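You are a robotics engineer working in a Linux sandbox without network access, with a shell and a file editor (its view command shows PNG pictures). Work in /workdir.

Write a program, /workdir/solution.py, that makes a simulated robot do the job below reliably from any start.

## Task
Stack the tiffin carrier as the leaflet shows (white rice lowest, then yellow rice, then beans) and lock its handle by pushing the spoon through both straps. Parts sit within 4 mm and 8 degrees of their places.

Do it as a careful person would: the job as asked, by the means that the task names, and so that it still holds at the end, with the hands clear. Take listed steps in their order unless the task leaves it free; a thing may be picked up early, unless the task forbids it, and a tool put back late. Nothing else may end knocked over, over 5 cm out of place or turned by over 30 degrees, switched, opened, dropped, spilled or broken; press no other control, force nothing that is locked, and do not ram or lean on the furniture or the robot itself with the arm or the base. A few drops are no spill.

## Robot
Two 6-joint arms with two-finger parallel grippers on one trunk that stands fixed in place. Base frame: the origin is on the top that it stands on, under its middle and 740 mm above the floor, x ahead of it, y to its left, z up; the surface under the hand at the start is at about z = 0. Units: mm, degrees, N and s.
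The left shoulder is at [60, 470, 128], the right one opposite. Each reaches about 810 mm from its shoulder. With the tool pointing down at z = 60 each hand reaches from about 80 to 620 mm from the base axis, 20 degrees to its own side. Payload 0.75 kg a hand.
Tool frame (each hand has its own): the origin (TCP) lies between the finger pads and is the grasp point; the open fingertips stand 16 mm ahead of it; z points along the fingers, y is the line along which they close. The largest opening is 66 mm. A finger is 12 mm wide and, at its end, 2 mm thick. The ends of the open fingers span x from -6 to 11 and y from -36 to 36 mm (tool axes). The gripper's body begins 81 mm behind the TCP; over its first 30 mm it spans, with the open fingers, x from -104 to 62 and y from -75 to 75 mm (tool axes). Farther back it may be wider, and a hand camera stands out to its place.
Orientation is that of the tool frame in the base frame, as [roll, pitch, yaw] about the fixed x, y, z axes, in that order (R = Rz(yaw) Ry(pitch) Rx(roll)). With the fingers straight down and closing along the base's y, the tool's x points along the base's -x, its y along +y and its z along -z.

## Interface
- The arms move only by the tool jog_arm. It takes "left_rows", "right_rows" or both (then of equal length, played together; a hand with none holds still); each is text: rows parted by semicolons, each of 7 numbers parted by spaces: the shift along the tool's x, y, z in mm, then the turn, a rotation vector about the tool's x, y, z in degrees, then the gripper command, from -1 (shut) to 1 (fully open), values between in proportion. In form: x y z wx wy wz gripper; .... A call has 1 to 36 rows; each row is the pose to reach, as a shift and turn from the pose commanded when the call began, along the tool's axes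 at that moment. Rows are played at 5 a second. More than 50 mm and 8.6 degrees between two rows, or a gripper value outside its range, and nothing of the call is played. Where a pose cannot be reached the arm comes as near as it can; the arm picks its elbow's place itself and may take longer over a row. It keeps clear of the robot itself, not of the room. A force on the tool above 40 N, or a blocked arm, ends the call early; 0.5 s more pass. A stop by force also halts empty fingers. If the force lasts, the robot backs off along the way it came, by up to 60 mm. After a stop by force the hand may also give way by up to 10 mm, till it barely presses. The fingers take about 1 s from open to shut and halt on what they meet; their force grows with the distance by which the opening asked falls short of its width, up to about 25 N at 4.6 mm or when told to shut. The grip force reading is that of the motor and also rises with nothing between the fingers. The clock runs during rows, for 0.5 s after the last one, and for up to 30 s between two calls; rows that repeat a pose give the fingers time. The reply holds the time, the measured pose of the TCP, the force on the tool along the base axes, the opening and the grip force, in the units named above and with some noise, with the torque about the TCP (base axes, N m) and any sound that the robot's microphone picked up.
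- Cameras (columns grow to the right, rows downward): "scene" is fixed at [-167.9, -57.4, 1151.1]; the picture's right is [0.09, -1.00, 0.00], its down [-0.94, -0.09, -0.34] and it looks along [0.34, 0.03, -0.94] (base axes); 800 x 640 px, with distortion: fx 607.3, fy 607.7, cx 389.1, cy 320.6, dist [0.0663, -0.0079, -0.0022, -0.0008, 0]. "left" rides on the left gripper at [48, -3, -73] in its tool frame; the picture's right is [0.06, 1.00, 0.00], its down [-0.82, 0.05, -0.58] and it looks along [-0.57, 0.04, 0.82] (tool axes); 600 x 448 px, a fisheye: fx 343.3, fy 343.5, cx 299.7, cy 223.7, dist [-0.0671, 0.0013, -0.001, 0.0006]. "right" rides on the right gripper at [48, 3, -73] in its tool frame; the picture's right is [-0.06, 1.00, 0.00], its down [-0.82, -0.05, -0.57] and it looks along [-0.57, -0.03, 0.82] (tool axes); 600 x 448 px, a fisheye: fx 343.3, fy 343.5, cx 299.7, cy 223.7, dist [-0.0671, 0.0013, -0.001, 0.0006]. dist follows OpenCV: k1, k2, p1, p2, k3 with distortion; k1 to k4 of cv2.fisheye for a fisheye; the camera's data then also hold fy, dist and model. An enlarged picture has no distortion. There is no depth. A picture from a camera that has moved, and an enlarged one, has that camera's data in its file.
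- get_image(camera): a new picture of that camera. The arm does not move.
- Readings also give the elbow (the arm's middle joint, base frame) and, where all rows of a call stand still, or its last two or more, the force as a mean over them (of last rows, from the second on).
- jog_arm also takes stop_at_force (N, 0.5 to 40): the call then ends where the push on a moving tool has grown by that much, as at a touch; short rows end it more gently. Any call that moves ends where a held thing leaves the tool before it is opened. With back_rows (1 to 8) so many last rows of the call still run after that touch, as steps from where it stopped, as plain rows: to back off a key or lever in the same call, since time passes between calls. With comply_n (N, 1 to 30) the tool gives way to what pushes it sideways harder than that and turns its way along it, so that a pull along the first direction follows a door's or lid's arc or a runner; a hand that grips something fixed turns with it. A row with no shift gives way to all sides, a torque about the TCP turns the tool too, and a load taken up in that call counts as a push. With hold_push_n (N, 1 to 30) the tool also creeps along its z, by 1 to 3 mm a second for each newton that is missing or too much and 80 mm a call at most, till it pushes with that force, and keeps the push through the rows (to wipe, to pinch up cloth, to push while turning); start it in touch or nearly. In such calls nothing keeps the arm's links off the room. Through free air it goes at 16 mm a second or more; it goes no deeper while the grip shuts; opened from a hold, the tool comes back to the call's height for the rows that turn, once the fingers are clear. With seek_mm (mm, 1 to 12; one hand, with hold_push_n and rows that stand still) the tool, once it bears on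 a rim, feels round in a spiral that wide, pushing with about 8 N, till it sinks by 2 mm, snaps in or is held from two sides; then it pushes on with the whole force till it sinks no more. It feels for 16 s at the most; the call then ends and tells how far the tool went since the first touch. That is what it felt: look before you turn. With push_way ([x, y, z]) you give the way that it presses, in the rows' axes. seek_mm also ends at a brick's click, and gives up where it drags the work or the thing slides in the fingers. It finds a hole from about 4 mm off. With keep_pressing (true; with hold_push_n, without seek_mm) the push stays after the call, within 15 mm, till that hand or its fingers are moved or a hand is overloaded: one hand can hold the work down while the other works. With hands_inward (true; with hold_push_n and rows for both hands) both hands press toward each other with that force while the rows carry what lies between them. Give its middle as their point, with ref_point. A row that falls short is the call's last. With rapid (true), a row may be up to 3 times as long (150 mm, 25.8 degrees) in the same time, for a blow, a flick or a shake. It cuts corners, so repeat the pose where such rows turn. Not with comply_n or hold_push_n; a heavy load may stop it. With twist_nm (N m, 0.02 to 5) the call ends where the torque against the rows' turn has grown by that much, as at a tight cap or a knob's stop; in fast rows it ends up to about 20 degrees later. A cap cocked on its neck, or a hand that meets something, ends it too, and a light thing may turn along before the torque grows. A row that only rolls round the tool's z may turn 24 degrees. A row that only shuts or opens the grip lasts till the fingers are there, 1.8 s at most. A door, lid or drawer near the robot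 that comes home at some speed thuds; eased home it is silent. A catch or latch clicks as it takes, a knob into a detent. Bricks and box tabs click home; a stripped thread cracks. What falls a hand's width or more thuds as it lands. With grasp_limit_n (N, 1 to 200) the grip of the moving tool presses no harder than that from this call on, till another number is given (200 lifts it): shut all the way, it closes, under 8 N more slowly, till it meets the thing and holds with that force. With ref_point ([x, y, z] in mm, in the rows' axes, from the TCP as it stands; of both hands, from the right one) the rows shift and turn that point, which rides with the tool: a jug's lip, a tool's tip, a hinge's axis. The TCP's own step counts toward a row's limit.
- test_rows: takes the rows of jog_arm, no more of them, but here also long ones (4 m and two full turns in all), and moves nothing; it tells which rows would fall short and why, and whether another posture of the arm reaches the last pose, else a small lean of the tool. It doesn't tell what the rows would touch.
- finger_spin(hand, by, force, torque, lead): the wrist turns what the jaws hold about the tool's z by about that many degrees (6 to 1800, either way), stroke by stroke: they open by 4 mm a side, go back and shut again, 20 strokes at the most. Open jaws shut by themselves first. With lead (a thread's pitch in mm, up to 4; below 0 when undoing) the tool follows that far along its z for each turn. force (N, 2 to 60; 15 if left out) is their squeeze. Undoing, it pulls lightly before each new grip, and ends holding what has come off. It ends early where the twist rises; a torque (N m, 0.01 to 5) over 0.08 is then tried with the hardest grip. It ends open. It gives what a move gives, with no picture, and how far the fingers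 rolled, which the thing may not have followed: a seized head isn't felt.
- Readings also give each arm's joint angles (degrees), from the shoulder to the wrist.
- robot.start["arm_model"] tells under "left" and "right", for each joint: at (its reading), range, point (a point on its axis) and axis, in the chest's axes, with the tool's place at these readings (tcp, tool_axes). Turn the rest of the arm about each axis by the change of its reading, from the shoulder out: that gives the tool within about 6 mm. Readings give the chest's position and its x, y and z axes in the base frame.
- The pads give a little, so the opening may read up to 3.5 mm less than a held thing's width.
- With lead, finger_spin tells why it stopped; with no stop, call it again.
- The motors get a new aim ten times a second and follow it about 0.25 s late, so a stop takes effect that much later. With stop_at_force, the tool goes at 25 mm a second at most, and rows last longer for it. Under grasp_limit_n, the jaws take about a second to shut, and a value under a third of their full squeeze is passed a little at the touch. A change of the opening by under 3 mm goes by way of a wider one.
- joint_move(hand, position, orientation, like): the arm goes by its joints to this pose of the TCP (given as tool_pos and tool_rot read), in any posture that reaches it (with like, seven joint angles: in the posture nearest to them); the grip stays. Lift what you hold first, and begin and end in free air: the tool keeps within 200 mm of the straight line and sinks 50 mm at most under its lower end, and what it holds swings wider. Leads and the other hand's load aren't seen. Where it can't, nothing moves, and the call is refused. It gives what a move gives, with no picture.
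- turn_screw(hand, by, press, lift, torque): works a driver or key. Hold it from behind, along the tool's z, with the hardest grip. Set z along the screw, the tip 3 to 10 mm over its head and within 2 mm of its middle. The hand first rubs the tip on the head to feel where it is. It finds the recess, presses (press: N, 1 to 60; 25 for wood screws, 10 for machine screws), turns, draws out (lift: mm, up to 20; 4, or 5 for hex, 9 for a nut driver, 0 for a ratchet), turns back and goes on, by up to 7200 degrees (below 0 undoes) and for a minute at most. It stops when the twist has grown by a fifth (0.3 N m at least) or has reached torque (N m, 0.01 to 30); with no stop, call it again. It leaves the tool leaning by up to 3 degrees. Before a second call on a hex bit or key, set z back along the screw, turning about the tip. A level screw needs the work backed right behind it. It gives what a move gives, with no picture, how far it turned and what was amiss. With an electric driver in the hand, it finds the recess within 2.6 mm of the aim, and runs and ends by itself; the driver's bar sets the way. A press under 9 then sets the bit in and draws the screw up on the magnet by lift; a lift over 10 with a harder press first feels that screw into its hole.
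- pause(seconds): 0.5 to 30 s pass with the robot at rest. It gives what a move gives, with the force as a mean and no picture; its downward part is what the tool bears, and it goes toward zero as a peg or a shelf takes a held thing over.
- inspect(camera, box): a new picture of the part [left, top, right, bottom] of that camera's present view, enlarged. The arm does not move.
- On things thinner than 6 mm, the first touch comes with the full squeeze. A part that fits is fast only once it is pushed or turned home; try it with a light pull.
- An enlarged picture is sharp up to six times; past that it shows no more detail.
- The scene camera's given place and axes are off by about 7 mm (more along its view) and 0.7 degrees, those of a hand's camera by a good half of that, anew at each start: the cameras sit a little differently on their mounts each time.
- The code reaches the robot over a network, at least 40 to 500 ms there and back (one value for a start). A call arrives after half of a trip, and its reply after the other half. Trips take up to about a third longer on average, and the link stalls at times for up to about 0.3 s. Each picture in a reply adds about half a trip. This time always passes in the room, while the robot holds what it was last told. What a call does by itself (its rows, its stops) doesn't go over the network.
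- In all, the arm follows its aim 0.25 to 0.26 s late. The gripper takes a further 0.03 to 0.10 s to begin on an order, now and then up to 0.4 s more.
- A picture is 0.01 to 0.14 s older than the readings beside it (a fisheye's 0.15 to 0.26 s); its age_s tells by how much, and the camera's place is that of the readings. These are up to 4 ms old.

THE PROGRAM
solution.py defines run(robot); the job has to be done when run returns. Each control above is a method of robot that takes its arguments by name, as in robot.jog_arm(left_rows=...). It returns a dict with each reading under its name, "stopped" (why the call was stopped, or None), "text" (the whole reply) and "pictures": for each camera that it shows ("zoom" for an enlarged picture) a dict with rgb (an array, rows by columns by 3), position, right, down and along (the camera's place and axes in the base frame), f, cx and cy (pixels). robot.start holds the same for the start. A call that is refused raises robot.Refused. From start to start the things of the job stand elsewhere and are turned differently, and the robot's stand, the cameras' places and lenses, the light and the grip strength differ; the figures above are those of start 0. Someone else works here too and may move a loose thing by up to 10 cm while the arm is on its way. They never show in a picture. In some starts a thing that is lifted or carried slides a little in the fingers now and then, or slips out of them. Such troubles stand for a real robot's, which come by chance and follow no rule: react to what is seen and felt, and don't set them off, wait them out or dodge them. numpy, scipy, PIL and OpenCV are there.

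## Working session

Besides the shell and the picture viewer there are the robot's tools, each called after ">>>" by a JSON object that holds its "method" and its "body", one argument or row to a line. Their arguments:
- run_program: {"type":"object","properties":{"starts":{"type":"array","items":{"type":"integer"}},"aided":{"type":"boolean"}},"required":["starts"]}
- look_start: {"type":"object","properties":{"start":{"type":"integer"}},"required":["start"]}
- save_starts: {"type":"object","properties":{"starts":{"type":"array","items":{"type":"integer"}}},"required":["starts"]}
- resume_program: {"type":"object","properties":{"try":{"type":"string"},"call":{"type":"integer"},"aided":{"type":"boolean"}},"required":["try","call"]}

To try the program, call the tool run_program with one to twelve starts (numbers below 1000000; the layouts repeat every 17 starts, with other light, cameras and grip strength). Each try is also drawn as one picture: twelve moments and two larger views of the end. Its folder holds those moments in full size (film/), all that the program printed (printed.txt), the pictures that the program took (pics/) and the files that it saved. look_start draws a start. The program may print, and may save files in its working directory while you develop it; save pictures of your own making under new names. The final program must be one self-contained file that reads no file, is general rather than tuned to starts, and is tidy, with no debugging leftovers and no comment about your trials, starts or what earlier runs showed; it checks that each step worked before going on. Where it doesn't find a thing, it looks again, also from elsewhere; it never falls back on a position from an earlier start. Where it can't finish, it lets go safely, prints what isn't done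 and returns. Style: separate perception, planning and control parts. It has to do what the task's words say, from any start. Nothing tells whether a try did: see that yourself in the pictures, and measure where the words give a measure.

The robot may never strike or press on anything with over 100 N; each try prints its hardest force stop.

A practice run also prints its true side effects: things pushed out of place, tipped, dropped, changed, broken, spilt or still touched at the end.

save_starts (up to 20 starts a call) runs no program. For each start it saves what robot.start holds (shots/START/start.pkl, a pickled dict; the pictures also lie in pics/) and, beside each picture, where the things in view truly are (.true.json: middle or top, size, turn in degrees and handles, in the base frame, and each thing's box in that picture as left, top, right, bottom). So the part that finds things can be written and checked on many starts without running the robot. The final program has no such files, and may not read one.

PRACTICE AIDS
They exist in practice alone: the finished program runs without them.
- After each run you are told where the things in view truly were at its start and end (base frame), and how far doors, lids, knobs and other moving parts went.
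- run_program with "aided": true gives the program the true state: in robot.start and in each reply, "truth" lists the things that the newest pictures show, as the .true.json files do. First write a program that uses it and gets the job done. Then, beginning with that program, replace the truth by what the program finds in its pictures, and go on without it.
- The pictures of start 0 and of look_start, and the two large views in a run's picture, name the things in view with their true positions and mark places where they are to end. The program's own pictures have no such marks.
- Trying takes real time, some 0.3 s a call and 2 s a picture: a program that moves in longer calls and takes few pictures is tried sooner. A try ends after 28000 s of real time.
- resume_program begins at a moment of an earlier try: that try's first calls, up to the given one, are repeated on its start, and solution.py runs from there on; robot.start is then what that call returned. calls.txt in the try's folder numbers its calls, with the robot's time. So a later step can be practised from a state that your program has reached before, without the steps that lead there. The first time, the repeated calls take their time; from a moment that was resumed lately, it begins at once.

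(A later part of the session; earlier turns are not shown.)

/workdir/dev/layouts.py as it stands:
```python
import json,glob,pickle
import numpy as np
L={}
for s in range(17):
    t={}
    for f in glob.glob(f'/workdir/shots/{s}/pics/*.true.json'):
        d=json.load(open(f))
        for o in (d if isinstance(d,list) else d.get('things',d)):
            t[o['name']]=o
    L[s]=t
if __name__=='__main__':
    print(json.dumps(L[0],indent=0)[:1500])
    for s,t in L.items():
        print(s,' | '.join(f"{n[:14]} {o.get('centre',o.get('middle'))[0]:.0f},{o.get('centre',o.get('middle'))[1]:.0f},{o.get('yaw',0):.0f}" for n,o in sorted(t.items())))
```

```bash
cd /workdir && cat src/50_find.py dev/suffix.py dev/lib.py dev/truth.py dev/t_plan.py
```

```text
# ----------------------------------------------------------------------------
# Perception: finding things
# ----------------------------------------------------------------------------

TABLE, YELLOW, GREEN, WOOD, PLAIN, UNKNOWN = range(6)
CELL = 5.0
GRID = np.stack(np.meshgrid(np.arange(-100, 800, CELL), np.arange(-720, 721, CELL), indexing="ij"), -1)
ON_TABLE = variance(40, 40, 0.3, 0.15, 0.15, 30)
ON_BLOCK = shift(0, 0, 26)
LOOP_TURNS = range(0, 180, 12)


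class View:
    """A wide picture sorted into colours, which are judged against the table's."""

    def __init__(self, hand, picture, q):
        self.hand, self.picture, self.q = hand, picture, q
        r, g, b = np.log(cv2.GaussianBlur(picture.rgb, (0, 0), 1.2).astype(np.float32) + 12).transpose(2, 0, 1)
        blue, green, light = b - r, g - (r + b) / 2, (r + g + b) / 3
        table = blue > min(0.15, np.percentile(blue, 90))
        blue, light = blue - np.median(blue[table]), light - np.median(light[table])
        self.colours = np.select([(green > 0.15) & (blue < -1.15), green > 0.15, blue < -0.85, blue > -0.22, light > -0.65],
                                 [YELLOW, GREEN, WOOD, TABLE, PLAIN], UNKNOWN)

    def layer(self, room, z):
        """The colours seen over the cells of the grid at a height."""
        camera = tool_pose(self.hand, self.q + room.offset[self.hand]) @ room.mount[self.hand]
        seen = apply(inverse(camera), np.dstack([GRID, np.full(GRID.shape[:2], z)]))
        pixels = self.picture.project(seen)
        column, row = np.clip(pixels + 0.5, 0, self.picture.size - 1).astype(int).transpose(2, 0, 1)
        return np.where(self.picture.shows(pixels) & (np.linalg.norm(seen, axis=2) < 800), self.colours[row, column], UNKNOWN)


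class Marks:
    """Groups of points on and round a standing thing, with the colour that each should show.

    `rest` is the thing's pose over the spot that it stands on, `yaws` are the
    turns in which the colours are tried, and `turns` those that only its edges tell.
    """

    def __init__(self, name, groups, yaws=(0,), turns=(0,), rest=np.eye(4)):
        self.name, self.groups, self.yaws, self.turns, self.rest = name, groups, yaws, turns, rest
        self.middle = groups[0][0].mean(0)

    def on_carrier(self, height):
        """The frame, as it looks with this thing uppermost in it."""
        groups = [(points + height * Z, colour) for points, colour in self.groups]
        return Marks("frame", groups, self.yaws, LOOP_TURNS if len(self.yaws) == 1 else (0,))

    def matches(self, room, views, least):
        """The (score, spot) of the places that show these colours. Table in one view is table."""
        pad, (rows, columns) = 60, GRID.shape[:2]
        tallies = {}
        for points, colour in self.groups:
            for z in set(points[:, 2]):
                layer = np.min([view.layer(room, z) for view in views], 0)
                tally = np.array([layer == colour, layer != UNKNOWN], np.int16)
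                tallies[z, colour] = np.pad(tally, ((0, 0), (pad, pad), (pad, pad)))
        scores = np.ones((len(self.yaws), rows, columns), np.float32)
        for score, yaw in zip(scores, self.yaws):
            for points, colour in self.groups:
                cells = (apply(turn(Z, yaw), points)[:, :2] / CELL).round().astype(int) + pad
                hits, known = sum(tallies[z, colour][:, i:i + rows, j:j + columns]
                                  for (i, j), z in zip(cells, points[:, 2]))
                score *= hits / np.maximum(known, 0.8 * len(points))
            score[:] = cv2.GaussianBlur(score, (0, 0), 0.6)
        best = scores.max(0)
        peaks = np.argwhere((best > least) & (best == cv2.dilate(best, np.ones((25, 25)))))
        return [(best[i, j], standing(*GRID[i, j], self.yaws[scores[:, i, j].argmax()])) for i, j in peaks]


def disc_marks(name, colour, inner, outer, z, turns=LOOP_TURNS):
    inside = np.r_[ring(inner, z, 16), ring(inner / 2, z, 8)]
    return Marks(name, [(inside, colour), (ring(outer, z, 24), TABLE)], turns=turns)


def spoon_marks(rest, *more):
    z = round(rest[2, 3])
    stem = box_corners(np.arange(-85, 60, 12), (0,), (z,))
    bowl = ring(1, 0, 8) * (12, 7, 0) + (SPOON_BOWL, 0, z)
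    around = np.r_[box_corners((-90, -78), (-12, 12), (z,)), box_corners((80, 95), (-23, 23), (z,)),
                   box_corners((-110, 110), (0,), (z,))]
    return Marks("spoon", [(np.r_[stem, bowl], PLAIN), (around, TABLE), *more], range(0, 360, 4), rest=rest)


MARKS = [
    disc_marks("frame", PLAIN, 49, 66, 3),
    disc_marks("white rice", PLAIN, 44, 61, 58),
    disc_marks("yellow rice", YELLOW, 32, 64, 48),
    disc_marks("beans", GREEN, 32, 64, 40),
    disc_marks("lid", PLAIN, 45, 61, 6, turns=(0,)),
    Marks("handle", [(box_corners(np.linspace(-60, 60, 9), (-11, 0, 11), (3,)), PLAIN),
                     (np.r_[box_corners(np.linspace(-66, 66, 7), (-25, 25), (3,)),
                            box_corners((-75, 75), (-12, 0, 12), (3,))], TABLE)], range(0, 180, 6)),
    spoon_marks(ON_BLOCK, (box_corners(np.linspace(-30, 45, 6), (-17, 17), (14,)), WOOD)),
    spoon_marks(SPOON.rest, (box_corners(np.linspace(-60, 45, 8), (-14, 14), (5,)), TABLE)),
]
LEAFLET_MARKS = Marks("leaflet", [(box_corners(np.linspace(-202, 202, 9), (-89, -40), (0,)), PLAIN),
                                  (box_corners(np.linspace(-200, 200, 11), (-106,), (0,)), TABLE),
                                  (box_corners((-221, 221), (-90, -75, -60), (0,)), TABLE)], range(-150, -29, 2))


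class Finder:
    """Spots things by their colours in a wide picture and makes sure of them by their edges."""

    LIKELY, SURE, SAME_SIGHT = 0.68, 0.55, 0.11
    SPOTTED = np.diag([1 / 6 ** 2, 1 / 6 ** 2, 0, 0, 0, 1 / 5 ** 2])

    def __init__(self, room, eyes):
        self.room, self.eyes = room, eyes
        self.views = []

    def _marks(self, names):
        stacked = [marks.on_carrier(self.room.poses[marks.name][2, 3]) for marks in MARKS[:-2]
                   if marks.name in self.room.stack()]
        return [marks for marks in (stacked[-1:] or MARKS[:1]) + MARKS[1:] if marks.name in names]

    def _sight(self, hand, marks, spot):
        return unit(apply(inverse(self.room.camera(hand)) @ spot, marks.middle))

    def scan(self, hand, wanted):
        """Look for the wanted things in a hand's present view, and strike out those that are found."""
        room, tried = self.room, []
        view = View(hand, self.eyes.wide(hand), room.q[hand])
        self.views.append(view)
        while wanted and len(tried) < 8:
            known = self._marks(set(room.poses) - set(room.holder) - wanted)
            taken = tried + [self._sight(hand, marks, room.pose(marks.name) @ inverse(marks.rest)) for marks in known]
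            spotted = [(score, self._sight(hand, marks, spot), marks, spot) for marks in self._marks(wanted)
                       for score, spot in marks.matches(room, [view], self.LIKELY)]
            spotted = [s for s in spotted if all(norm(s[1] - sight) > self.SAME_SIGHT for sight in taken)]
            if not spotted:
                break
            tried.append(max(spotted, key=lambda s: s[0])[1])
            wanted.discard(self._identify(hand, [s[2:] for s in spotted if norm(s[1] - tried[-1]) < self.SAME_SIGHT]))
        self._take_bearing(hand, set(room.poses) - set(room.holder) - wanted - {"block", "leaflet"})

    def _take_bearing(self, hand, names):
        """Look again at the known thing in plain view whose place is least sure, which trues the arm."""
        room, doubts = self.room, {}
        for name in sorted(names):
            middle = apply(inverse(room.camera(hand)), room.pose(name)[:3, 3])
            if norm(middle) < 560 and abs(unit(middle)[0]) < (0.2 if middle[1] > -0.2 * middle[2] else 0.45) \
                    and abs(unit(middle)[1]) < 0.45:
                doubts[name] = np.trace(room.spread(hand, name)[:3, :3])
        if doubts and max(doubts.values()) > 5 ** 2:
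            self.eyes.look(hand, [max(doubts, key=doubts.get)], margin=40)

    def _identify(self, hand, rivals):
        """Tell by the edges which of the (marks, spot) is there, if any, and enter it in the room."""
        guesses = [(marks.name, spot @ turn(Z, a) @ marks.rest) for marks, spot in rivals for a in marks.turns]
        picture = self.eyes.zoom(hand, np.concatenate([apply(T, SHAPES[name].skin) for name, T in guesses]), 12)
        best = (self.SURE, None)
        for name, T in guesses if picture else []:
            trial = copy.deepcopy(self.room)
            trial.put(name, T, ON_TABLE)
            fit = trial.fit(hand, name, picture, np.linalg.inv(np.linalg.inv(trial.spread(hand, name)) + self.SPOTTED))
            if fit.quality > best[0] and fit.count > 0.3 * len(SHAPES[name].points):
                best = (fit.quality, name, T, fit)
        if best[1]:
            _, name, T, fit = best
            self.room.put(name, T, ON_TABLE)
            self.room.update(hand, name, fit)
            if name == "spoon" and np.isclose(T[2, 3], ON_BLOCK[2, 3]):
                self.room.put("block", self.room.pose(name) @ inverse(ON_BLOCK) @ shift(7, 0, 0), 0)
        return best[1]

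    def place_leaflet(self):
        """Enter the leaflet, which is only in the way, where all views so far show it."""
        matches = LEAFLET_MARKS.matches(self.room, self.views, 0.4)
        if matches:
            self.room.put("leaflet", max(matches, key=lambda match: match[0])[1], 0)
        return bool(matches)


# ======== development only ========
import pickle, time as _time, traceback
np.set_printoptions(precision=1, suppress=True, linewidth=200)
_NAMES={'tiffin carrier frame':'frame','deep tiffin tier':'white rice','medium tiffin tier':'yellow rice','shallow tiffin tier':'beans','tiffin lid':'lid','carrier handle':'handle','locking spoon':'spoon','spoon block':'block','leaflet':'leaflet'}
_S=dict(n=0,t=0,truth={},fresh={},file=None,fits=[],moves=[],job=None)
def log(*a):
    if _S['file'] is None: _S['file']=open('log.txt','w')
    print(f"[{_S['n']:3d} {_S['t']:5.0f}]",*a,file=_S['file'],flush=True)
class _Spy:
    def __init__(s,robot):
        s._r=robot; s.start=robot.start; s.Refused=robot.Refused; s._note(robot.start)
    def _note(s,r):
        _S['t']=r.get('time',_S['t'])
        if r.get('truth') is not None:
            tr=r['truth']; tr=tr if isinstance(tr,list) else sum(tr.values(),[])
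            _S['fresh']={_NAMES.get(o['name'],o['name']):o for o in tr}; _S['truth'].update(_S['fresh'])
    def __getattr__(s,k):
        f=getattr(s._r,k)
        def g(**kw):
            r=f(**kw); _S['n']+=1; s._note(r); _S['last']=r
            if r.get('stopped'): log('STOPPED',r['text'][:600])
            elif 'sound' in r and r['sound']: log('SOUND',r['sound'])
            return r
        return g
def _wrap(cls,name,before=None,after=None):
    f=getattr(cls,name)
    def g(self,*a,**k):
        x=before(self,*a,**k) if before else None
        r=f(self,*a,**k)
        if after: after(self,r,x,*a,**k)
        return r
    setattr(cls,name,g)
def _overlay(pic,fit,ok):
    if not hasattr(pic,'im'): pic.im=pic.rgb[:,:,::-1].copy()
    if fit.count:
        px=pic.project(apply(fit.T,fit.points))
        for p,w in zip(px,fit.support):
            cv2.circle(pic.im,tuple(int(v) for v in p*16),14,((0,255,0) if ok else (255,255,0)) if w>0.35 else (0,0,255),-1,cv2.LINE_AA,4)
    cv2.putText(pic.im,str(_S['n']),(4,16),0,0.55,(0,255,255),1)
    cv2.imwrite(f"ov_{_S['n']:03d}.jpg",pic.im,[1,88])
def _fit_after(self,fit,x,hand,name,picture,spread):
    room=self; guess=inverse(room.camera(hand))@room.pose(name); d=to_step(inverse(guess)@fit.T)
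    if room is not _S['job'].room:
        _S.setdefault('trials',[]).append((fit.quality,name,fit,picture))
        if not _S.get('ident'): log(f'   wide {hand[0]} {name:11s} q{fit.quality:.2f} n{fit.count:3d} d{d}'); _S['trials']=[]
        return
    log(f"   fit {hand[0]} {name:11s} q{fit.quality:.2f} n{fit.count:3d} d{d} sd{np.sqrt(np.diag(spread))}")
    _overlay(picture,fit,fit.quality>=Eyes.GOOD_FIT)
    _S['fits'].append(dict(n=_S['n'],hand=hand,name=name,guess=guess,T=fit.T,q=fit.quality,count=fit.count,info=fit.information,spread=spread,
        cam=room.camera(hand),read=dict(room.q),poses={n:room.pose(n) for n in room.poses},holder=dict(room.holder),joints={h:room.joints(h) for h in HANDS},opening=dict(room.opening),truth=_S['fresh']))
_wrap(Room,'fit',after=_fit_after)
def _follow_after(self,r,x,path,touching=False,**k):
    room=self.room; want=path[-1]-x; got=room.joints(self.hand)-x
    e=to_step(inverse(pose(None,tool_pose(self.hand,path[-1])[:3,3]))@pose(None,room.tool(self.hand)[:3,3]))[:3]
    L=_S['last']
    with np.printoptions(precision=2):
        log(f" move {self.hand[0]} {len(path):2d} want{want} miss{got-want} xyz{e.round(1)} sag{self.sag} F{np.round(L[self.hand+'_wrist_force'])} w{L[self.hand+'_grip_width']}")
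    _S['moves'].append(dict(n=_S['n'],hand=self.hand,want=want,got=got,q=room.q[self.hand],sag=self.sag,slack=self.slack,load=self.load,touching=touching,last=path[-1]-(path[-2] if len(path)>1 else x)))
_wrap(Arm,'follow',before=lambda s,*a,**k:s.room.joints(s.hand),after=_follow_after)
_wrap(Arm,'set_jaws',after=lambda s,r,x,o:log(' jaws',s.hand,o,'->',r))
def _true_rel(name):
    a,b=_S['truth'].get('frame'),_S['fresh'].get(name)
    if not a or not b: return ''
    F=standing(a['centre'][0],a['centre'][1],a['yaw'])
    return f"true c{apply(inverse(F),b['centre'])} yaw{wrap(b['yaw']-a['yaw'],180):.0f} tilt{b['tilt']}"
def _watch_after(self,r,x,own=True):
    part=self.part; T=self.in_carrier(); c=(part.shape.low+part.shape.high)/2*[0,0,1]
    e=Rotation.from_matrix(T[:3,:3]).as_euler('xyz',degrees=True); e[2]=wrap(e[2],180)
    F=self.room.pose('frame'); f=_S['truth'].get('frame')
    log(f"  WATCH {part.name} est c{apply(T,c)} rpy{e} z{T[2,3]:.1f} "+(f"tip{self.tip()} " if part is SPOON else '')+f"{_true_rel(part.name)} F{F[:2,3]}"+(f"{f['centre'][:2]}t{f['tilt']}" if f else ''))
_wrap(Handling,'watch',after=_watch_after)
_wrap(Handling,'in_place',after=lambda s,r,x:(_watch_after(s,r,x),log('== in_place',s.name,r)))
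for _c,_ns in ((Handling,('pick','insert','set_down','release','post_watcher','steer','recover','close_on','line_up')),(Bench,('park','search')),(Threading,('seat','withdraw')),(Locking,('pierce','advance','seat','withdraw'))):
    for _n in _ns: _wrap(_c,_n,before=lambda s,*a,_n=_n,**k:log('==',_n,getattr(s,'name',''),*[v for v in a if isinstance(v,(str,float))]))
_wrap(GripPlanner,'next_transfer',after=lambda s,r,x,*a:log('== plan',s.part.name,r[0].hand,f'cost {r[0].cost:.1f} tilt {180-tilt_of(r[0].grip):.0f} at',apply(r[0].grip,FINGERTIP),'last',r[1],r[0].target.pose[:3,3]))
_wrap(Bench,'__init__',after=lambda s,r,x,robot:_S.update(job=s))
_wrap(Trouble,'__init__',after=lambda s,r,x,*a:log('== TROUBLE',*a))
def _truth_pose(name):
    o=_S['truth'][name]; c=o['centre']
    return standing(c[0],c[1],o['yaw'],c[2]+3 if name=='spoon' else 0)
def _identify_after(self,r,x,hand,rivals):
    tr=_S.pop('trials',[]); out=''; _S['ident']=False
    for n in {t[1] for t in tr}:
        q=sorted([t for t in tr if t[1]==n],key=lambda t:-t[0]); out+=f" {n}: n{q[0][2].count} "+' '.join(f'{t[0]:.2f}' for t in q[:4])
    log('== identify',r,rivals[0][1][:2,3],out)
    if tr: t=max(tr,key=lambda t:t[0]); _overlay(t[3],t[2],r)
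_wrap(Finder,'_identify',before=lambda *a:_S.update(ident=True),after=_identify_after)
def _leaf_after(self,r,x):
    room=self.room
    log('== leaflet',sorted(round(float(m[0]),2) for m in LEAFLET_MARKS.matches(room,self.views,0.5)))
    log('== found',{n:[round(float(v),1) for v in (*room.pose(n)[:3,3],heading(room.pose(n)[:3,0]))] for n in room.poses})
    log('== offsets',room.offset)
    if _STOP=='survey': raise Trouble('survey only')
_wrap(Finder,'place_leaflet',after=_leaf_after)
_STOP=None
_run=run
def run(robot):
    t0=_time.time()
    try: _run(_Spy(robot))
    except Exception: print(traceback.format_exc()[-900:]); log(traceback.format_exc())
    pickle.dump((_S['fits'],_S['moves']),open('log.pkl','wb'))
    print(f"calls {_S['n']} sim {_S['t']:.0f}s real {_time.time()-t0:.0f}s")
import glob, json, pickle, os, sys
_src=''.join(open(f).read() for f in sorted(glob.glob('/workdir/src/*.py')))
exec(compile(_src,'solution_all','exec'),globals())
def load(f):
    d=json.load(open(f[:-4]+'.json')); d['rgb']=cv2.imread(f)[:,:,::-1]; return Picture(d)
def overlay(pic,fits,scale=1):
    im=cv2.resize(pic.rgb[:,:,::-1],None,fx=scale,fy=scale,interpolation=cv2.INTER_CUBIC).copy()
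    for shape,T,bl in fits:
        s=EdgeSearch(pic,shape,T,bl,np.eye(6)*1e-4)
        if not s.count: continue
        for p,w in zip(s.pixels,s.support(np.zeros(6))):
            c=tuple(int(v) for v in ((p+0.5)*scale-0.5)*16)
            cv2.circle(im,c,18,(0,255,0) if w>0.35 else (0,0,255),-1,cv2.LINE_AA,4)
    return im
def mont(ims,cols,out,sc=1):
    ims=[cv2.resize(i,None,fx=sc,fy=sc,interpolation=cv2.INTER_AREA) for i in ims] if sc!=1 else ims
    H=max(i.shape[0] for i in ims);W=max(i.shape[1] for i in ims)
    M=np.zeros(((len(ims)+cols-1)//cols*H,cols*W,3),np.uint8)
    for k,i in enumerate(ims):
        r,c=divmod(k,cols); M[r*H:r*H+i.shape[0],c*W:c*W+i.shape[1]]=i
    cv2.imwrite(out,M)
np.set_printoptions(precision=2,suppress=True,linewidth=180)
from lib import *
from layouts import L
NAMES={'tiffin carrier frame':'frame','deep tiffin tier':'white rice','medium tiffin tier':'yellow rice','shallow tiffin tier':'beans','tiffin lid':'lid','carrier handle':'handle','locking spoon':'spoon','spoon block':'block','leaflet':'leaflet'}
def layout(s):
    P={}
    for n,o in L[s%17].items():
        c=o['centre']; P[NAMES[n]]=standing(c[0],c[1],o['yaw'],26 if n=='locking spoon' else 0)
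    if 'block' not in P: P['block']=P['spoon']@shift(7,0,-26)
    return P
from truth import *
import time
def home(h): return joints(h,grasp(SHOULDERS[h]*[1,1,0]+[220,0,300],0))
def desc(t,part):
    a=joints(t.hand,t.source.pose@t.grip); b=joints(t.hand,t.target.way[0]@t.grip)
    return f"{t.hand[0]} c{t.cost:.1f} tilt{180-tilt_of(t.grip):.0f} m{joint_margin(a):.0f}/{joint_margin(b):.0f}"
for s in map(int,sys.argv[1:]):
    P=layout(s); out=[]; t0=time.time()
    for part in PARTS:
        ob=[(SHAPES[n],T) for n,T in P.items() if n!=part.name and not (part is SPOON and n=='block')]+[(STAND,np.eye(4))]
        gp=GripPlanner(part,ob)
        src,tg=table_sites(part,P[part.name]),carrier_sites(part,P['frame'])
        t=gp.direct(src,tg); txt=part.name[:3]+':'+(desc(t,part) if t else '-')
        if t is None or t.cost>5:
            r=gp.relay(src,tg)
            txt+=' RELAY '+(desc(r,part)+str(r.target.pose[:2,3]) if r else 'NONE')
            if r:
                t=gp.direct(table_sites(part,r.target.pose),tg); txt+=' then '+desc(t,part)
        if t:
            try:
                t1=time.time(); rp=RoutePlanner(t.hand,part.widths[0],ob+arm_bodies(other(t.hand),home(other(t.hand)),66),(part.shape,inverse(t.grip)))
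                st=rp.route(joints(t.hand,t.source.way[0]@t.grip),joints(t.hand,t.target.way[0]@t.grip)); txt+=f' r{len(st)}({time.time()-t1:.0f}s)'
            except Trouble as e: txt+=' NOROUTE'
        P[part.name]=(t.target.pose if t else P['frame']@shift(0,0,part.seat))
        out.append(txt)
    print(s,f'{time.time()-t0:.0f}s',' | '.join(out),flush=True)
```

```bash
cd /workdir && ls; ls runs 2>/dev/null | tail -30
```

```text
build.sh
dev
pics
runs
shots
solution.py
src
start0
002_start2
002_start3
003_start2
003_start3
004_start3
005_start0
007_start3
008_start3
009_start0
009_start14
010_start1
010_start4
010_start5
010_start6
011_start0
011_start5
011_start8
012_start12
013_start12
014_start0
014_start13
014_start15
014_start3
015_start0
015_start10
015_start14
015_start5
```

```bash
cd /workdir && ls runs/015_start14 | head -8; for s in 0 5 10 14; do echo "--- $s"; grep -h "== plan\|TROUBLE\|in_place\|STOPPED\|SOUND" runs/015_start$s/log.txt | cut -c1-200; done
```

```text
calls.txt
film
film.png
log.pkl
log.txt
ov_003.jpg
ov_004.jpg
ov_008.jpg
--- 0
[ 30    53] == plan white rice right cost 0.3 tilt 0 at [-5.3 50.8 46. ] last True [220.1 -62.4   3. ]
[ 83   148] == in_place white rice True
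[ 84   153] == plan yellow rice left cost 4.1 tilt 24 at [41.3 30.  39.2] last True [225.5 -58.6  57. ]
[136   240] == in_place yellow rice True
[137   244] == plan beans right cost 0.0 tilt 0 at [ 0.  51.1 30. ] last True [226.9 -58.2 103.1]
[183   323] == in_place beans True
[184   326] == plan lid right cost 2.5 tilt 0 at [ 0.  0. 16.] last True [227.2 -57.8 140.7]
[224   398] == in_place lid True
[225   401] == plan handle left cost 0.9 tilt 18 at [-2.5  1.2 41.7] last True [227.  -57.7 165.1]
[283   510] == in_place handle True
[284   513] == plan spoon right cost 1.8 tilt 0 at [79.  0. -5.] last True [236.1 -66.6 171.2]
[355   618] == in_place spoon True
--- 5
[ 29    50] == plan white rice right cost 4.3 tilt 32 at [-44.3  25.5  47.6] last True [244.4  62.5   2.8]
[ 85   143] == in_place white rice True
[ 86   147] == plan yellow rice left cost 0.2 tilt 0 at [ 0.  51.1 38. ] last True [253.5  67.6  56.8]
[133   235] == in_place yellow rice True
[134   238] == plan beans left cost 0.0 tilt 0 at [-5.3 50.8 30. ] last True [254.   67.9 102.8]
[173   296] == in_place beans True
[174   299] == plan lid right cost 4.4 tilt 24 at [ 0.7  0.  14.5] last True [254.   68.4 140.3]
[217   360] == in_place lid True
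[218   362] == plan handle left cost 0.1 tilt 0 at [ 0.   0.  41.3] last True [252.8  68.1 164.7]
[260   427] == in_place handle True
[261   429] == plan spoon right cost 0.3 tilt 16 at [77.9  0.  -4.8] last True [261.   58.5 170.6]
[360   536] == in_place spoon True
--- 10
[ 28    51] == plan white rice left cost 2.4 tilt 0 at [-10.6  50.   46. ] last True [208.1  60.8   2.8]
[ 88   150] == in_place white rice True
[ 89   154] == plan yellow rice left cost 0.2 tilt 0 at [ 0.  51.1 38. ] last True [209.4  62.3  57. ]
[131   219] == in_place yellow rice True
[132   223] == plan beans left cost 2.7 tilt 24 at [10.6 50.  31.2] last True [211.9  62.6 102.9]
[170   283] == in_place beans True
[171   286] == plan lid right cost 3.5 tilt 16 at [ 0.3  0.  15. ] last True [210.1  61.4 140.5]
[217   354] == in_place lid True
[218   356] == plan handle left cost 0.1 tilt 0 at [ 0.   0.  41.3] last True [210.2  61.6 165. ]
[259   416] == in_place handle True
[260   418] == plan spoon right cost 0.2 tilt 16 at [77.9  0.  -4.8] last True [213.7  48.9 171. ]
[365   530] == in_place spoon True
--- 14
[ 29    54] == plan white rice left cost 0.5 tilt 0 at [-5.3 50.8 46. ] last True [260.3  71.1   2.9]
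[ 73   134] == in_place white rice True
[ 74   139] == plan yellow rice left cost 0.2 tilt 0 at [ 0.  51.1 38. ] last True [267.1  74.9  56.8]
[117   226] == in_place yellow rice True
[118   231] == plan beans left cost 0.0 tilt 0 at [ 0.  51.1 30. ] last True [267.1  74.5 102.8]
[155   299] == in_place beans True
[156   303] == plan lid right cost 2.1 tilt 0 at [ 0.  0. 16.] last False [170. -50.   0.]
[179   373] == plan lid left cost 2.1 tilt 0 at [ 0.  0. 16.] last True [267.3  75.3 140.6]
[232   463] == in_place lid True
[233   466] == plan handle left cost 0.1 tilt 0 at [ 0.   0.  41.3] last True [266.2  75.4 164.9]
[245   494] STOPPED time: 494.2
[246   495] == TROUBLE the left arm was stopped: stopped in row 10 (left hand): the held thing left the tool; the commanded pose is now the measured one
[254   514] == plan handle left cost 1.0 tilt 22 at [-2.5 -2.4 42. ] last True [266.6  75.1 164.8]
[263   537] STOPPED time: 537.0
[264   538] == TROUBLE the left arm was stopped: stopped in row 10 (left hand): the held thing left the tool; the commanded pose is now the measured one
[272   557] == plan handle left cost 1.0 tilt 22 at [ 2.5 -2.4 42. ] last True [266.7  75.  164.8]
[309   620] == in_place handle True
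[310   623] == plan spoon right cost 4.7 tilt 0 at [20.  0. -5.] last False [ 170.  -100.     4.8]
[327   665] == plan spoon left cost 4.9 tilt 8 at [20.6 -0.  -5. ] last True [253.1  74.3 170.8]
[343   708] == TROUBLE the left arm finds no free way
[350   726] == plan spoon left cost 5.7 tilt 16 at [21.1  0.  -4.8] last True [279.   75.1 170.7]
[421   849] == TROUBLE the spoon and the frame are not both to be seen
[434   891] == plan spoon left cost 7.4 tilt 8 at [20.6 -0.  -5. ] last True [269.7  74.5 170.8]
[451   942] == TROUBLE the left arm finds no free way
[458   962] == plan spoon right cost 5.8 tilt 16 at [18.9  0.  -4.8] last False [ 170.  -100.     4.8]
[477  1016] == plan spoon left cost 7.2 tilt 16 at [21.1  0.  -4.8] last True [269.8  74.4 170.8]
[493  1064] == TROUBLE the left arm finds no free way
[500  1086] == plan spoon right cost 6.4 tilt 24 at [77.4  0.  -4.7] last False [ 120.  -100.     4.8]
[500  1086] == TROUBLE the left arm finds no free way
[505  1108] == plan spoon right cost 6.5 tilt 16 at [18.9  0.  -4.8] last False [ 170.  -100.     4.8]
[523  1159] == plan spoon right cost 6.5 tilt 16 at [18.9  0.  -4.8] last False [ 170.  -100.     4.8]
[539  1194] == plan spoon right cost 6.5 tilt 16 at [18.9  0.  -4.8] last False [ 170.  -100.     4.8]
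[555  1229] == TROUBLE the spoon could not be brought into the carrier
```

```bash
cd /workdir && grep -n "== pick handle" runs/015_start14/log.txt; awk '/== pick handle/{c++} c>=1' runs/015_start14/log.txt | head -60 | cut -c1-220
```

```text
575:[233   466] == pick handle
620:[254   514] == pick handle
662:[272   557] == pick handle
[233   466] == pick handle
[233   466] == park  right
[234   471]  move r 17 want[-19.63 -30.01  24.76 -28.31   4.44  46.45] miss[ 0.03 -0.32  0.21 -0.01  0.24 -0.05] xyz[-2.2 -0.6  1. ] sag[-0.23 -1.32 -0.31  0.42  0.25  0.04] F[8. 3. 4.] w65.4
[235   475]  move r 17 want[-18.01 -27.18  22.47 -25.92   3.82  42.6 ] miss[-0.14 -0.66 -0.09  0.31  0.09  0.19] xyz[-2.2  0.5  3.1] sag[-0.25 -0.93 -0.47  0.36 -0.05  0.08] F[5. 2. 3.] w65.4
[236   477]  move l  5 want[ -0.     1.53 -17.18  -0.26  14.26  -6.45] miss[ 0.07  0.14 -0.06 -0.27  0.51  0.31] xyz[-0.9  0.8 -0.5] sag[ 0.07 -0.87 -0.46 -0.37  0.01  0.12] F[-5.  5. -4.] w37.8
[237   480]  move l  6 want[14.93 -0.14  0.06  0.27 -0.51 -0.31] miss[-0.1  -0.21  0.39  0.15 -0.72 -0.36] xyz[ 0.6 -0.9 -0.5] sag[ 0.01 -1.02 -0.35 -0.11 -0.5  -0.27] F[ 4. -4.  2.] w37.8
[238   484]  move l 16 want[ -8.59  17.81  -1.19  24.37 -12.44  56.88] miss[ 0.29 -0.17  0.03 -0.32 -0.36 -0.31] xyz[1.9 0.3 1.4] sag[ 0.12 -0.81 -0.72 -0.27  0.22  0.04] F[-1.  2.  1.] w37.8
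[239   484]    fit l handle      q0.72 n323 d[-1.4  0.2  0.8 -0.1  0.1 -0.1] sd[5.2 5.2 4.6 0.8 0.8 1. ]
[240   487]  move l  6 want[-0.27  1.78  6.11  0.46 -7.51  0.48] miss[-0.05  0.09  0.15  0.09  0.08  0.08] xyz[-0.8  0.6 -1.6] sag[-0.13 -0.62 -0.75  0.01  0.6   0.29] F[1. 0. 2.] w37.8
[241   487]    fit l handle      q0.75 n269 d[-0.5 -0.3  0.7 -0.1 -0.   0.1] sd[2.5 2.5 2.5 0.4 0.5 0.5]
[241   487] == close_on handle
[242   489]  move l  4 want[ 0.08  1.33  2.75 -0.07 -4.43 -0.07] miss[-0.08  0.31 -0.52 -0.12  0.62  0.11] xyz[-0.8 -0.8 -0.1] sag[-0.09 -0.77 -0.81 -0.08  0.46  0.23] F[ 0. -1.  1.] w37.8
[243   489]    fit l handle      q0.74 n249 d[ 0.1 -0.1 -0.4 -0.1 -0.1 -0. ] sd[1.7 1.7 2.1 0.4 0.4 0.4]
[244   491]  jaws left 0 -> 15.1
[245   494] STOPPED time: 494.2
left_tool_pos: [432.4, 118.0, 94.2]
left_tool_rot: [178.7, 1.1, 178.4]
left_wrist_force: [1.1, -2.7, 0.3]
left_ft_torque: [0.03, 0.05, 0.02]
left_grip_width: 0.0
left_gripper_force: 19.7
left_joint angles: [44.0, 33.9, 0.0, 65.7, -1.7, 80.5, 42.6]
left_elbow: [217.8, 320.6, 345.9]
right_tool_pos: [290.6, -470.7, 308.9]
right_tool_rot: [179.5, 1.3, 173.9]
right_wrist_force: [-0.9, -0.5, -0.7]
right_ft_torque: [0.06, -0.05, 0.07]
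right_grip_width: 65.4
right_gripper_force: 0.0
right_joint angles: [-0.5, -23.0, 0.0, 97.3, 0.4, 104.4, 5.7]
right_elbow: [-4.0, -470.3, 427.5]
left joints
[246   495] == TROUBLE the left arm was stopped: stopped in row 10 (left hand): the held thing left the tool; the commanded pose is now the measured one
[246   495] == recover handle
[246   495] == release handle 24.0
[247   497]  jaws left 38 -> 38.1
[248   499]  move l  5 want[ 0.02 -0.63 -3.54  0.    4.17 -0.01] miss[-0.02  0.65 -0.32 -0.04  0.73  0.05] xyz[-1.3  0.8 -4. ] sag[-0.09 -0.77 -0.81 -0.08  0.46  0.23] F[ 1. -2. -2.] w38.1
[249   502]  move l 11 want[  0.     2.06 -23.22  -0.02  21.16  -0.16] miss[-0.02 -0.42  0.21  0.02 -0.14  0.21] xyz[-0.5  0.3  2.7] sag[-0.07 -1.41 -0.5  -0.03 -0.27  0.18] F[-8.  8. -4.] w38.1
[249   502] == search  handle
[249   502] == park  right
[250   508]  move l 22 want[ -3.49  -7.32   6.01  13.53 -11.86  89.69] miss[ 0.14  0.62 -0.48 -0.09  0.13 -0.15] xyz[ 1.9 -0.6 -3.1] sag[-0.04 -0.99 -0.75 -0.01 -0.11 -0.04] F[ 5. -5.  2.] w65.8
[251   514]  move l 22 want[ -3.55  -7.78   6.35  13.32 -11.72  87.82] miss[-0.06 -0.38  0.39  0.1  -0.2  -0.24] xyz[-0.9  0.6  1.5] sag[-0.16 -1.6  -0.31  0.13 -0.2   0.11] F[ 8. -8.  4.] w65.8
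[253   514] == identify handle [430. 120.]  handle: n402 0.83
[254   514]    fit l frame       q0.61 n322 d[-2.8 -0.1  0.1  0.2  0.5 -0.4] sd[4.4 3.5 1.2 0.3 0.4 0.9]
[254   514] == plan handle left cost 1.0 tilt 22 at [-2.5 -2.4 42. ] last True [266.6  75.1 164.8]
[254   514] == pick handle
[254   514] == park  right
[255   521]  move l 23 want[  9.71   7.55   3.8  -24.68   3.31 -82.71] miss[-0.32 -0.19 -0.19  0.15  0.2   0.72] xyz[-1.8 -1.6  2.8] sag[-0.04 -1.19 -0.73  0.14  0.02  0.44] F[-0.  0.  1.] w38.0
[256   527]  move l 23 want[  9.66   7.46   3.85 -23.92   2.99 -80.38] miss[ 0.01  0.23 -0.12  0.03 -0.08  0.17] xyz[ 0.7 -0.2 -1.5] sag[ 0.19 -0.97 -0.61 -0.14 -0.1  -0.14] F[ 2. -1.  2.] w38.0
[257   527]    fit l handle      q0.70 n327 d[ 1.  -0.2  0.3 -0.2 -0.1 -0.1] sd[5.2 5.  4.6 0.8 0.9 1. ]
[258   529]  move l  6 want[-1.8   0.64  6.89 -0.52 -7.76  1.31] miss[ 0.28  0.28 -0.79 -0.08  0.64 -0.32] xyz[2.3 1.  1.7] sag[ 0.21 -1.11 -0.72 -0.25  0.19 -0.2 ] F[-2.  1.  2.] w38.0
[259   529]    fit l handle      q0.70 n323 d[ 0.1  0.1  0.   0.  -0.1  0. ] sd[2.5 2.3 2.5 0.4 0.5 0.5]
[259   529] == close_on handle
[260   532]  move l  4 want[-1.41  0.79  3.97 -0.25 -5.04  0.93] miss[ 0.02 -0.28  0.3  -0.03 -0.37  0.12] xyz[0.3 0.  0.9] sag[-0.02 -1.38  0.05 -0.14 -0.45  0.16] F[ 1. -0.  2.] w38.0
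[261   532]    fit l handle      q0.69 n289 d[ 0.1  0.1 -0.   0.1 -0.   0.1] sd[2.2 2.  2.3 0.4 0.4 0.5]
[262   534]  jaws left 0 -> 14.7
[263   537] STOPPED time: 537.0
left_tool_pos: [435.8, 121.6, 89.4]
left_tool_rot: [-163.9, -13.0, 174.8]
left_wrist_force: [0.3, -0.3, 0.6]
```

```bash
cd /workdir && cat runs/015_start14/printed.txt | tail -20 | cut -c1-200; for s in 5 10; do echo "--- $s"; awk '/== insert spoon/{c++} c>=1' runs/015_start$s/log.txt | grep "WATCH\|== " | cut -c1-190 | head -48; done
```

```text
Trouble with the handle: the left arm was stopped: stopped in row 10 (left hand): the held thing left the tool; the commanded pose is now the measured one
Trouble with the handle: the left arm was stopped: stopped in row 10 (left hand): the held thing left the tool; the commanded pose is now the measured one
Trouble with the spoon: the left arm finds no free way
Trouble with the spoon: the spoon and the frame are not both to be seen
Trouble with the spoon: the left arm finds no free way
Trouble with the spoon: the left arm finds no free way
Trouble with the spoon: the left arm finds no free way
Not done: the spoon could not be brought into the carrier
calls 555 sim 1229s real 1751s
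--- 5
[271   448] == insert spoon
[271   448] == line_up spoon
[271   448] == post_watcher spoon
[279   464]   WATCH spoon est c[-185.1   -1.8  159.9] rpy[-1.4 -0.9 -0.4] z162.9 tip[ 85.4   3.4 -12. ] true c[185.4   1.8 159. ] yaw0 tilt2 F[253.1  69.7][252.0, 71.0]t0
[279   464] == pierce spoon 57.5
[280   467] == steer spoon
[282   467]   WATCH spoon est c[-169.7   -2.1  168.8] rpy[-0.1  0.2 -0.2] z171.8 tip[70.2  2.6  0.3] true c[169.3   2.1 168. ] yaw0 tilt0 F[252.9  69.8][252.0, 71.0]t0
[285   469]   WATCH spoon est c[-171.2    1.6  168.5] rpy[-1.1 -0.  -0.1] z171.5 tip[71.7 -1.4 -0.6] true c[171.7  -1.7 168. ] yaw0 tilt0 F[252.9  69.8][252.0, 71.0]t0
[286   472] == steer spoon
[288   472]   WATCH spoon est c[-164.6    0.3  167. ] rpy[-0.5 -0.3  0. ] z170.0 tip[65.1 -0.3 -2.9] true c[164.1  -0.6 166. ] yaw0 tilt0 F[252.8  69.8][252.0, 71.0]t0
[291   474]   WATCH spoon est c[-164.2    0.   166.8] rpy[-0.3 -0.3 -0.2] z169.8 tip[64.6  0.7 -3. ] true c[164.6   0.2 166. ] yaw0 tilt1 F[252.8  69.8][252.0, 71.0]t0
[294   477]   WATCH spoon est c[-162.6    0.5  166.1] rpy[-0.4  0.3 -0.7] z169.1 tip[63.1  1.4 -1.9] true c[162.4  -2.4 168. ] yaw-1 tilt1 F[252.8  70.1][252.0, 72.0]t1
[297   479]   WATCH spoon est c[-162.1    0.3  165.5] rpy[-0.1  0.8 -0.4] z168.5 tip[62.7  1.  -1.3] true c[162.4  -2.4 168. ] yaw-1 tilt1 F[252.7  70.2][252.0, 73.0]t1
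[300   481]   WATCH spoon est c[-163.8   -0.5  167.9] rpy[ 0.5 -0.5  0. ] z170.9 tip[64.3  0.4 -2.5] true c[163.4   2.1 169. ] yaw0 tilt2 F[252.7  70. ][252.0, 72.0]t0
[301   484] == steer spoon
[303   484]   WATCH spoon est c[-159.4    1.4  173.1] rpy[ 0.6 -0.4  1.1] z176.1 tip[59.9 -4.3  3. ] true c[159.7  -0.3 173. ] yaw1 tilt2 F[252.7  69.9][252.0, 72.0]t0
[306   486]   WATCH spoon est c[-171.7    1.7  168.4] rpy[-0.4 -0.5  0.3] z171.4 tip[72.2 -2.4 -2. ] true c[172.2  -0.8 169. ] yaw0 tilt1 F[252.7  69.9][252.0, 72.0]t0
[309   489]   WATCH spoon est c[-171.8   -0.7  169.2] rpy[-0.1 -0.3 -0.1] z172.2 tip[72.3  0.9 -0.7] true c[172.4   1.4 169. ] yaw0 tilt1 F[252.6  69.9][252.0, 72.0]t0
[310   492] == steer spoon
[312   492]   WATCH spoon est c[-162.5   -1.6  169.2] rpy[ 0.1 -0.1 -0.2] z172.2 tip[63.   2.3 -0.1] true c[163.4   2.1 169. ] yaw0 tilt1 F[252.6  69.9][252.0, 72.0]t0
[315   494]   WATCH spoon est c[-160.2   -1.2  169.1] rpy[ 0.   0.  -0.2] z172.1 tip[60.7  1.7  0.1] true c[160.7   1.4 169. ] yaw0 tilt1 F[252.6  69.9][252.0, 72.0]t0
[318   497]   WATCH spoon est c[-146.6    1.2  168. ] rpy[-0.2 -0.3  0.2] z171.0 tip[47.1 -1.8 -1.8] true c[147.5  -1.1 168. ] yaw0 tilt1 F[252.6  69.9][252.0, 72.0]t0
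[318   497] == advance spoon -41.0
[321   500]   WATCH spoon est c[-118.4   -0.1  170.4] rpy[0.2 0.  0.2] z173.4 tip[18.9 -0.3  1.4] true c[118.    0.3 170. ] yaw0 tilt1 F[252.7  69.9][252.0, 72.0]t0
[324   504]   WATCH spoon est c[-90.9   1.4 168.2] rpy[-0.3 -0.5  0.1] z171.2 tip[-8.7 -1.5 -1.6] true c[ 90.6  -0.7 168. ] yaw0 tilt1 F[252.7  70. ][252.0, 72.0]t0
[327   507]   WATCH spoon est c[-61.7   1.4 168.7] rpy[-0.2  0.3 -0.2] z171.7 tip[-37.8  -1.1   0. ] true c[ 60.9  -1.6 168. ] yaw0 tilt1 F[252.7  70. ][252.0, 72.0]t0
[330   509]   WATCH spoon est c[-59.4  -0.2 168.8] rpy[-0.4  0.4 -0.3] z171.8 tip[-40.    0.5   0.3] true c[ 58.3  -0.  168. ] yaw0 tilt1 F[252.8  70. ][252.0, 72.0]t0
[330   509] == pierce spoon -55.0
[331   511] == steer spoon
[333   511]   WATCH spoon est c[-58.7  -0.9 169.8] rpy[ 0.1 -0.   0. ] z172.8 tip[-40.8   0.8   0.8] true c[ 58.    1.3 169. ] yaw0 tilt2 F[252.8  70. ][252.0, 72.0]t0
[334   514] == steer spoon
[336   514]   WATCH spoon est c[-47.7   0.2 168. ] rpy[ 0.2 -0.3  0. ] z171.0 tip[-51.8  -0.2  -1.2] true c[ 47.5  -0.5 168. ] yaw0 tilt2 F[252.8  70.1][252.0, 72.0]t0
[339   516]   WATCH spoon est c[-47.2  -0.5 168.1] rpy[ 0.1 -0.3 -0. ] z171.1 tip[-52.3   0.5  -1.1] true c[ 47.2   0.8 168. ] yaw0 tilt2 F[252.8  70.1][252.0, 72.0]t0
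[342   518]   WATCH spoon est c[-46.7   1.4 168.9] rpy[-0.6  0.  -0.1] z171.9 tip[-52.7  -1.3  -0.1] true c[ 47.   -1.4 169. ] yaw0 tilt1 F[252.9  70.1][252.0, 72.0]t0
[345   521]   WATCH spoon est c[-33.9  -0.9 169.9] rpy[ 0.   0.1 -0.2] z172.9 tip[-65.6   1.    0.9] true c[ 35.5   0.8 170. ] yaw0 tilt2 F[252.9  70.1][252.0, 72.0]t0
[345   521] == seat spoon
[345   521] == advance spoon -86.5
[348   524]   WATCH spoon est c[-16.6   1.4 168.8] rpy[ 0.  -0.3  0. ] z171.8 tip[-82.9  -1.4  -0.3] true c[ 16.5  -1.7 168. ] yaw0 tilt2 F[252.9  70.1][252.0, 72.0]t0
[348   524] == steer spoon
[350   524]   WATCH spoon est c[-16.3   1.4 168.9] rpy[ 0.  -0.3  0. ] z171.9 tip[-83.3  -1.5  -0.1] true c[ 16.5  -1.7 168. ] yaw0 tilt2 F[252.9  70.1][252.0, 72.0]t0
[352   528]   WATCH spoon est c[-10.9  -0.4 168.8] rpy[ 0.4  0.4 -0.1] z171.8 tip[-88.5   0.4  -0.1] true c[ 11.3   1.4 168. ] yaw0 tilt2 F[252.9  70.1][252.0, 72.0]t0
[354   529]   WATCH spoon est c[-11.2   0.7 167.4] rpy[0.3 0.3 0.1] z170.4 tip[-88.3  -0.8  -1.6] true c[ 11.7  -0.  167. ] yaw0 tilt2 F[252.9  70.2][252.0, 72.0]t0
[356   531]   WATCH spoon est c[-12.7   1.7 168.4] rpy[0.  0.2 0.4] z171.4 tip[-86.8  -1.8  -0.6] true c[ 13.4  -1.  168. ] yaw1 tilt2 F[252.9  70.2][252.0, 72.0]t0
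[356   531] == release spoon 24.0
[360   536]   WATCH spoon est c[-12.5   1.1 167.5] rpy[-0.6 -0.1  0.5] z170.5 tip[-87.   -1.2  -1.5] true c[ 13.4  -1.  167. ] yaw1 tilt0 F[252.9  70.1][252.0, 72.0]t0
[360   536] == in_place spoon True
[361   538] == park  left
[363   547] == park  right
--- 10
[270   437] == insert spoon
[270   437] == line_up spoon
[270   437] == post_watcher spoon
[278   452]   WATCH spoon est c[-184.4   -1.   161.9] rpy[-1.5 -0.8 -0.3] z164.9 tip[84.7  2.4 -9.8] true c[-186.7   -1.6  161. ] yaw0 tilt1 F[210.1  61.6][211.0, 65.0]t0
[278   452] == pierce spoon 57.5
[279   455] == steer spoon
[281   455]   WATCH spoon est c[-172.3   -1.4  171.2] rpy[-0.4  0.1 -0.3] z174.2 tip[72.8  2.2  2.6] true c[-174.3   -2.   171. ] yaw0 tilt1 F[210.   61.7][211.0, 65.0]t0
[284   458]   WATCH spoon est c[-172.5   -0.4  170.9] rpy[-0.5 -0.4  0.3] z173.9 tip[73.  -0.4  0.5] true c[-174.    -1.1  170. ] yaw0 tilt1 F[210.   61.7][211.0, 65.0]t0
[287   460]   WATCH spoon est c[-172.1    1.1  171.2] rpy[-1.1 -0.5  0.3] z174.2 tip[72.6 -2.   0.5] true c[-173.5    0.9  171. ] yaw0 tilt1 F[210.   61.7][211.0, 65.0]t0
[288   463] == steer spoon
[290   463]   WATCH spoon est c[-162.8   -1.2  166.5] rpy[-0.5 -0.3 -0.1] z169.5 tip[63.3  1.6 -3.3] true c[-163.9   -1.9  166. ] yaw0 tilt2 F[209.9  61.8][211.0, 65.0]t0
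[293   466]   WATCH spoon est c[-162.5   -0.6  165.7] rpy[-1.4  0.1 -0.4] z168.7 tip[63.   1.8 -3. ] true c[-164.6   -0.7  165. ] yaw0 tilt1 F[209.9  61.8][211.0, 66.0]t0
[296   468]   WATCH spoon est c[-162.2   -1.3  165.4] rpy[-1.3  0.5  0. ] z168.4 tip[62.8  1.4 -2.1] true c[-163.6   -0.9  165. ] yaw0 tilt1 F[209.7  62. ][211.0, 66.0]t0
[299   471]   WATCH spoon est c[-160.5   -1.4  162.4] rpy[-1.7  2.   0. ] z165.4 tip[61.2  1.4 -1. ] true c[-162.6   -1.2  166. ] yaw0 tilt2 F[211.  60.][210.0, 68.0]t1
[302   473]   WATCH spoon est c[-162.5   -1.5  169.5] rpy[-1.6 -1.4  0.1] z172.5 tip[62.9  1.5 -3.6] true c[-164.5   -3.5  169. ] yaw1 tilt2 F[210.6  60.4][210.0, 67.0]t0
[303   476] == steer spoon
[305   476]   WATCH spoon est c[-165.5    2.7  175. ] rpy[ 0.5 -0.   0.7] z178.0 tip[66.  -4.6  6. ] true c[-166.6    0.1  175. ] yaw1 tilt3 F[210.5  60.7][210.0, 67.0]t0
[308   478]   WATCH spoon est c[-172.     0.8  170.9] rpy[-0.3 -0.4 -0.2] z173.9 tip[72.5 -0.1  0.8] true c[-173.2   -1.2  171. ] yaw0 tilt3 F[210.5  60.8][210.0, 67.0]t0
[311   480]   WATCH spoon est c[-174.3    0.7  169.4] rpy[-0.2 -1.1 -0.1] z172.4 tip[74.7 -0.6 -3. ] true c[-176.4   -1.4  169. ] yaw1 tilt3 F[210.5  60.9][210.0, 67.0]t0
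[314   483]   WATCH spoon est c[-172.3   -0.3  170.8] rpy[-0.1 -0.7 -0.2] z173.8 tip[72.8  0.9 -0.3] true c[-174.4   -1.9  170. ] yaw0 tilt3 F[210.5  60.9][210.0, 67.0]t0
[315   486] == steer spoon
[317   486]   WATCH spoon est c[-159.7    0.7  167.5] rpy[-0.5 -0.3 -0.1] z170.5 tip[60.2 -0.3 -2.3] true c[-161.8   -1.2  167. ] yaw0 tilt3 F[210.5  61. ][210.0, 67.0]t0
[320   488]   WATCH spoon est c[-159.5    0.   168.4] rpy[-0.7  0.3  0.1] z171.4 tip[60.  -0.3  0.2] true c[-161.1   -2.4  168. ] yaw1 tilt3 F[210.5  61. ][210.0, 67.0]t0
[323   491]   WATCH spoon est c[-148.1   -0.2  168.7] rpy[-0.2  0.2  0.1] z171.7 tip[48.6 -0.1  0.3] true c[-149.7   -2.3  168. ] yaw1 tilt3 F[210.5  61. ][210.0, 67.0]t0
[323   491] == advance spoon -41.0
[326   495]   WATCH spoon est c[-120.4    1.   168.7] rpy[-0.1 -0.   0.1] z171.7 tip[20.9 -1.2 -0.4] true c[-122.3   -0.4  168. ] yaw1 tilt3 F[210.5  61. ][210.0, 67.0]t0
[329   498]   WATCH spoon est c[-92.2  -0.9 168. ] rpy[-0.1 -0.4  0. ] z171.0 tip[-7.3  0.8 -1.7] true c[-93.7  -1.8 167. ] yaw1 tilt3 F[210.5  61.1][210.0, 67.0]t0
[332   502]   WATCH spoon est c[-64.1   0.5 168.7] rpy[ 0.  -0.1 -0.2] z171.7 tip[-35.4  -0.2  -0.5] true c[-65.3  -0.1 168. ] yaw0 tilt4 F[210.5  61.2][210.0, 67.0]t0
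[335   504]   WATCH spoon est c[-59.3   0.9 169.9] rpy[-0.1  0.1 -0.3] z172.9 tip[-40.2  -0.7   1. ] true c[-59.9   0.5 169. ] yaw0 tilt3 F[210.5  61.3][210.0, 67.0]t0
[335   504] == pierce spoon -55.0
[336   506] == steer spoon
[338   506]   WATCH spoon est c[-58.9   1.1 168.6] rpy[-0.2  0.1  0.3] z171.6 tip[-40.6  -1.4  -0.3] true c[-59.9   0.5 168. ] yaw1 tilt3 F[210.5  61.3][210.0, 67.0]t0
[341   508]   WATCH spoon est c[-59.3  -1.  168.2] rpy[-0.3 -0.2 -0.4] z171.2 tip[-40.2   1.4  -1. ] true c[-60.4  -1.4 168. ] yaw0 tilt3 F[210.5  61.3][210.0, 67.0]t0
[344   510]   WATCH spoon est c[-56.9   0.6 169.1] rpy[-0.5  0.2  0.1] z172.1 tip[-42.6  -0.7   0.3] true c[-58.   0. 169.] yaw1 tilt3 F[210.5  61.3][210.0, 67.0]t0
[345   513] == steer spoon
[347   513]   WATCH spoon est c[-48.4  -1.4 169.5] rpy[ 0.1  0.2 -0.2] z172.5 tip[-51.1   1.6   0.7] true c[-49.3  -2.3 169. ] yaw0 tilt4 F[210.5  61.3][210.0, 67.0]t0
[350   515]   WATCH spoon est c[-49.3  -0.7 168.3] rpy[ 0.2 -0.2  0.1] z171.3 tip[-50.2   0.6  -0.8] true c[-50.   -1.1 168. ] yaw1 tilt4 F[210.5  61.3][210.0, 67.0]t0
[353   518]   WATCH spoon est c[-48.    0.7 169.1] rpy[-0.1  0.1  0.3] z172.1 tip[-51.5  -1.    0.2] true c[-48.8  -0.4 169. ] yaw1 tilt3 F[210.5  61.4][210.0, 67.0]t0
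[356   520]   WATCH spoon est c[-35.9   0.2 167.9] rpy[-0.  -0.2 -0.3] z170.9 tip[-63.6  -0.   -1.2] true c[-37.4  -0.3 168. ] yaw0 tilt3 F[210.4  61.4][210.0, 67.0]t0
[356   520] == seat spoon
[356   520] == advance spoon -86.5
[359   523]   WATCH spoon est c[-12.5   0.7 168.7] rpy[-0.3 -0.1  0.1] z171.7 tip[-87.   -0.7  -0.3] true c[-13.3   0.5 168. ] yaw1 tilt3 F[210.4  61.4][210.0, 67.0]t0
[359   523] == steer spoon
[361   523]   WATCH spoon est c[-12.7   0.7 169.4] rpy[-0.4  0.1  0.1] z172.4 tip[-86.8  -0.7   0.5] true c[-13.3   0.5 169. ] yaw1 tilt3 F[210.5  61.4][210.0, 67.0]t0
[361   523] == release spoon 24.0
[365   530]   WATCH spoon est c[-12.7   0.8 167.5] rpy[-1.4  0.1  0.1] z170.5 tip[-86.8  -0.8  -1.5] true c[-13.3   0.5 167. ] yaw1 tilt0 F[210.5  61.4][210.0, 67.0]t0
[365   530] == in_place spoon True
[366   532] == park  left
```

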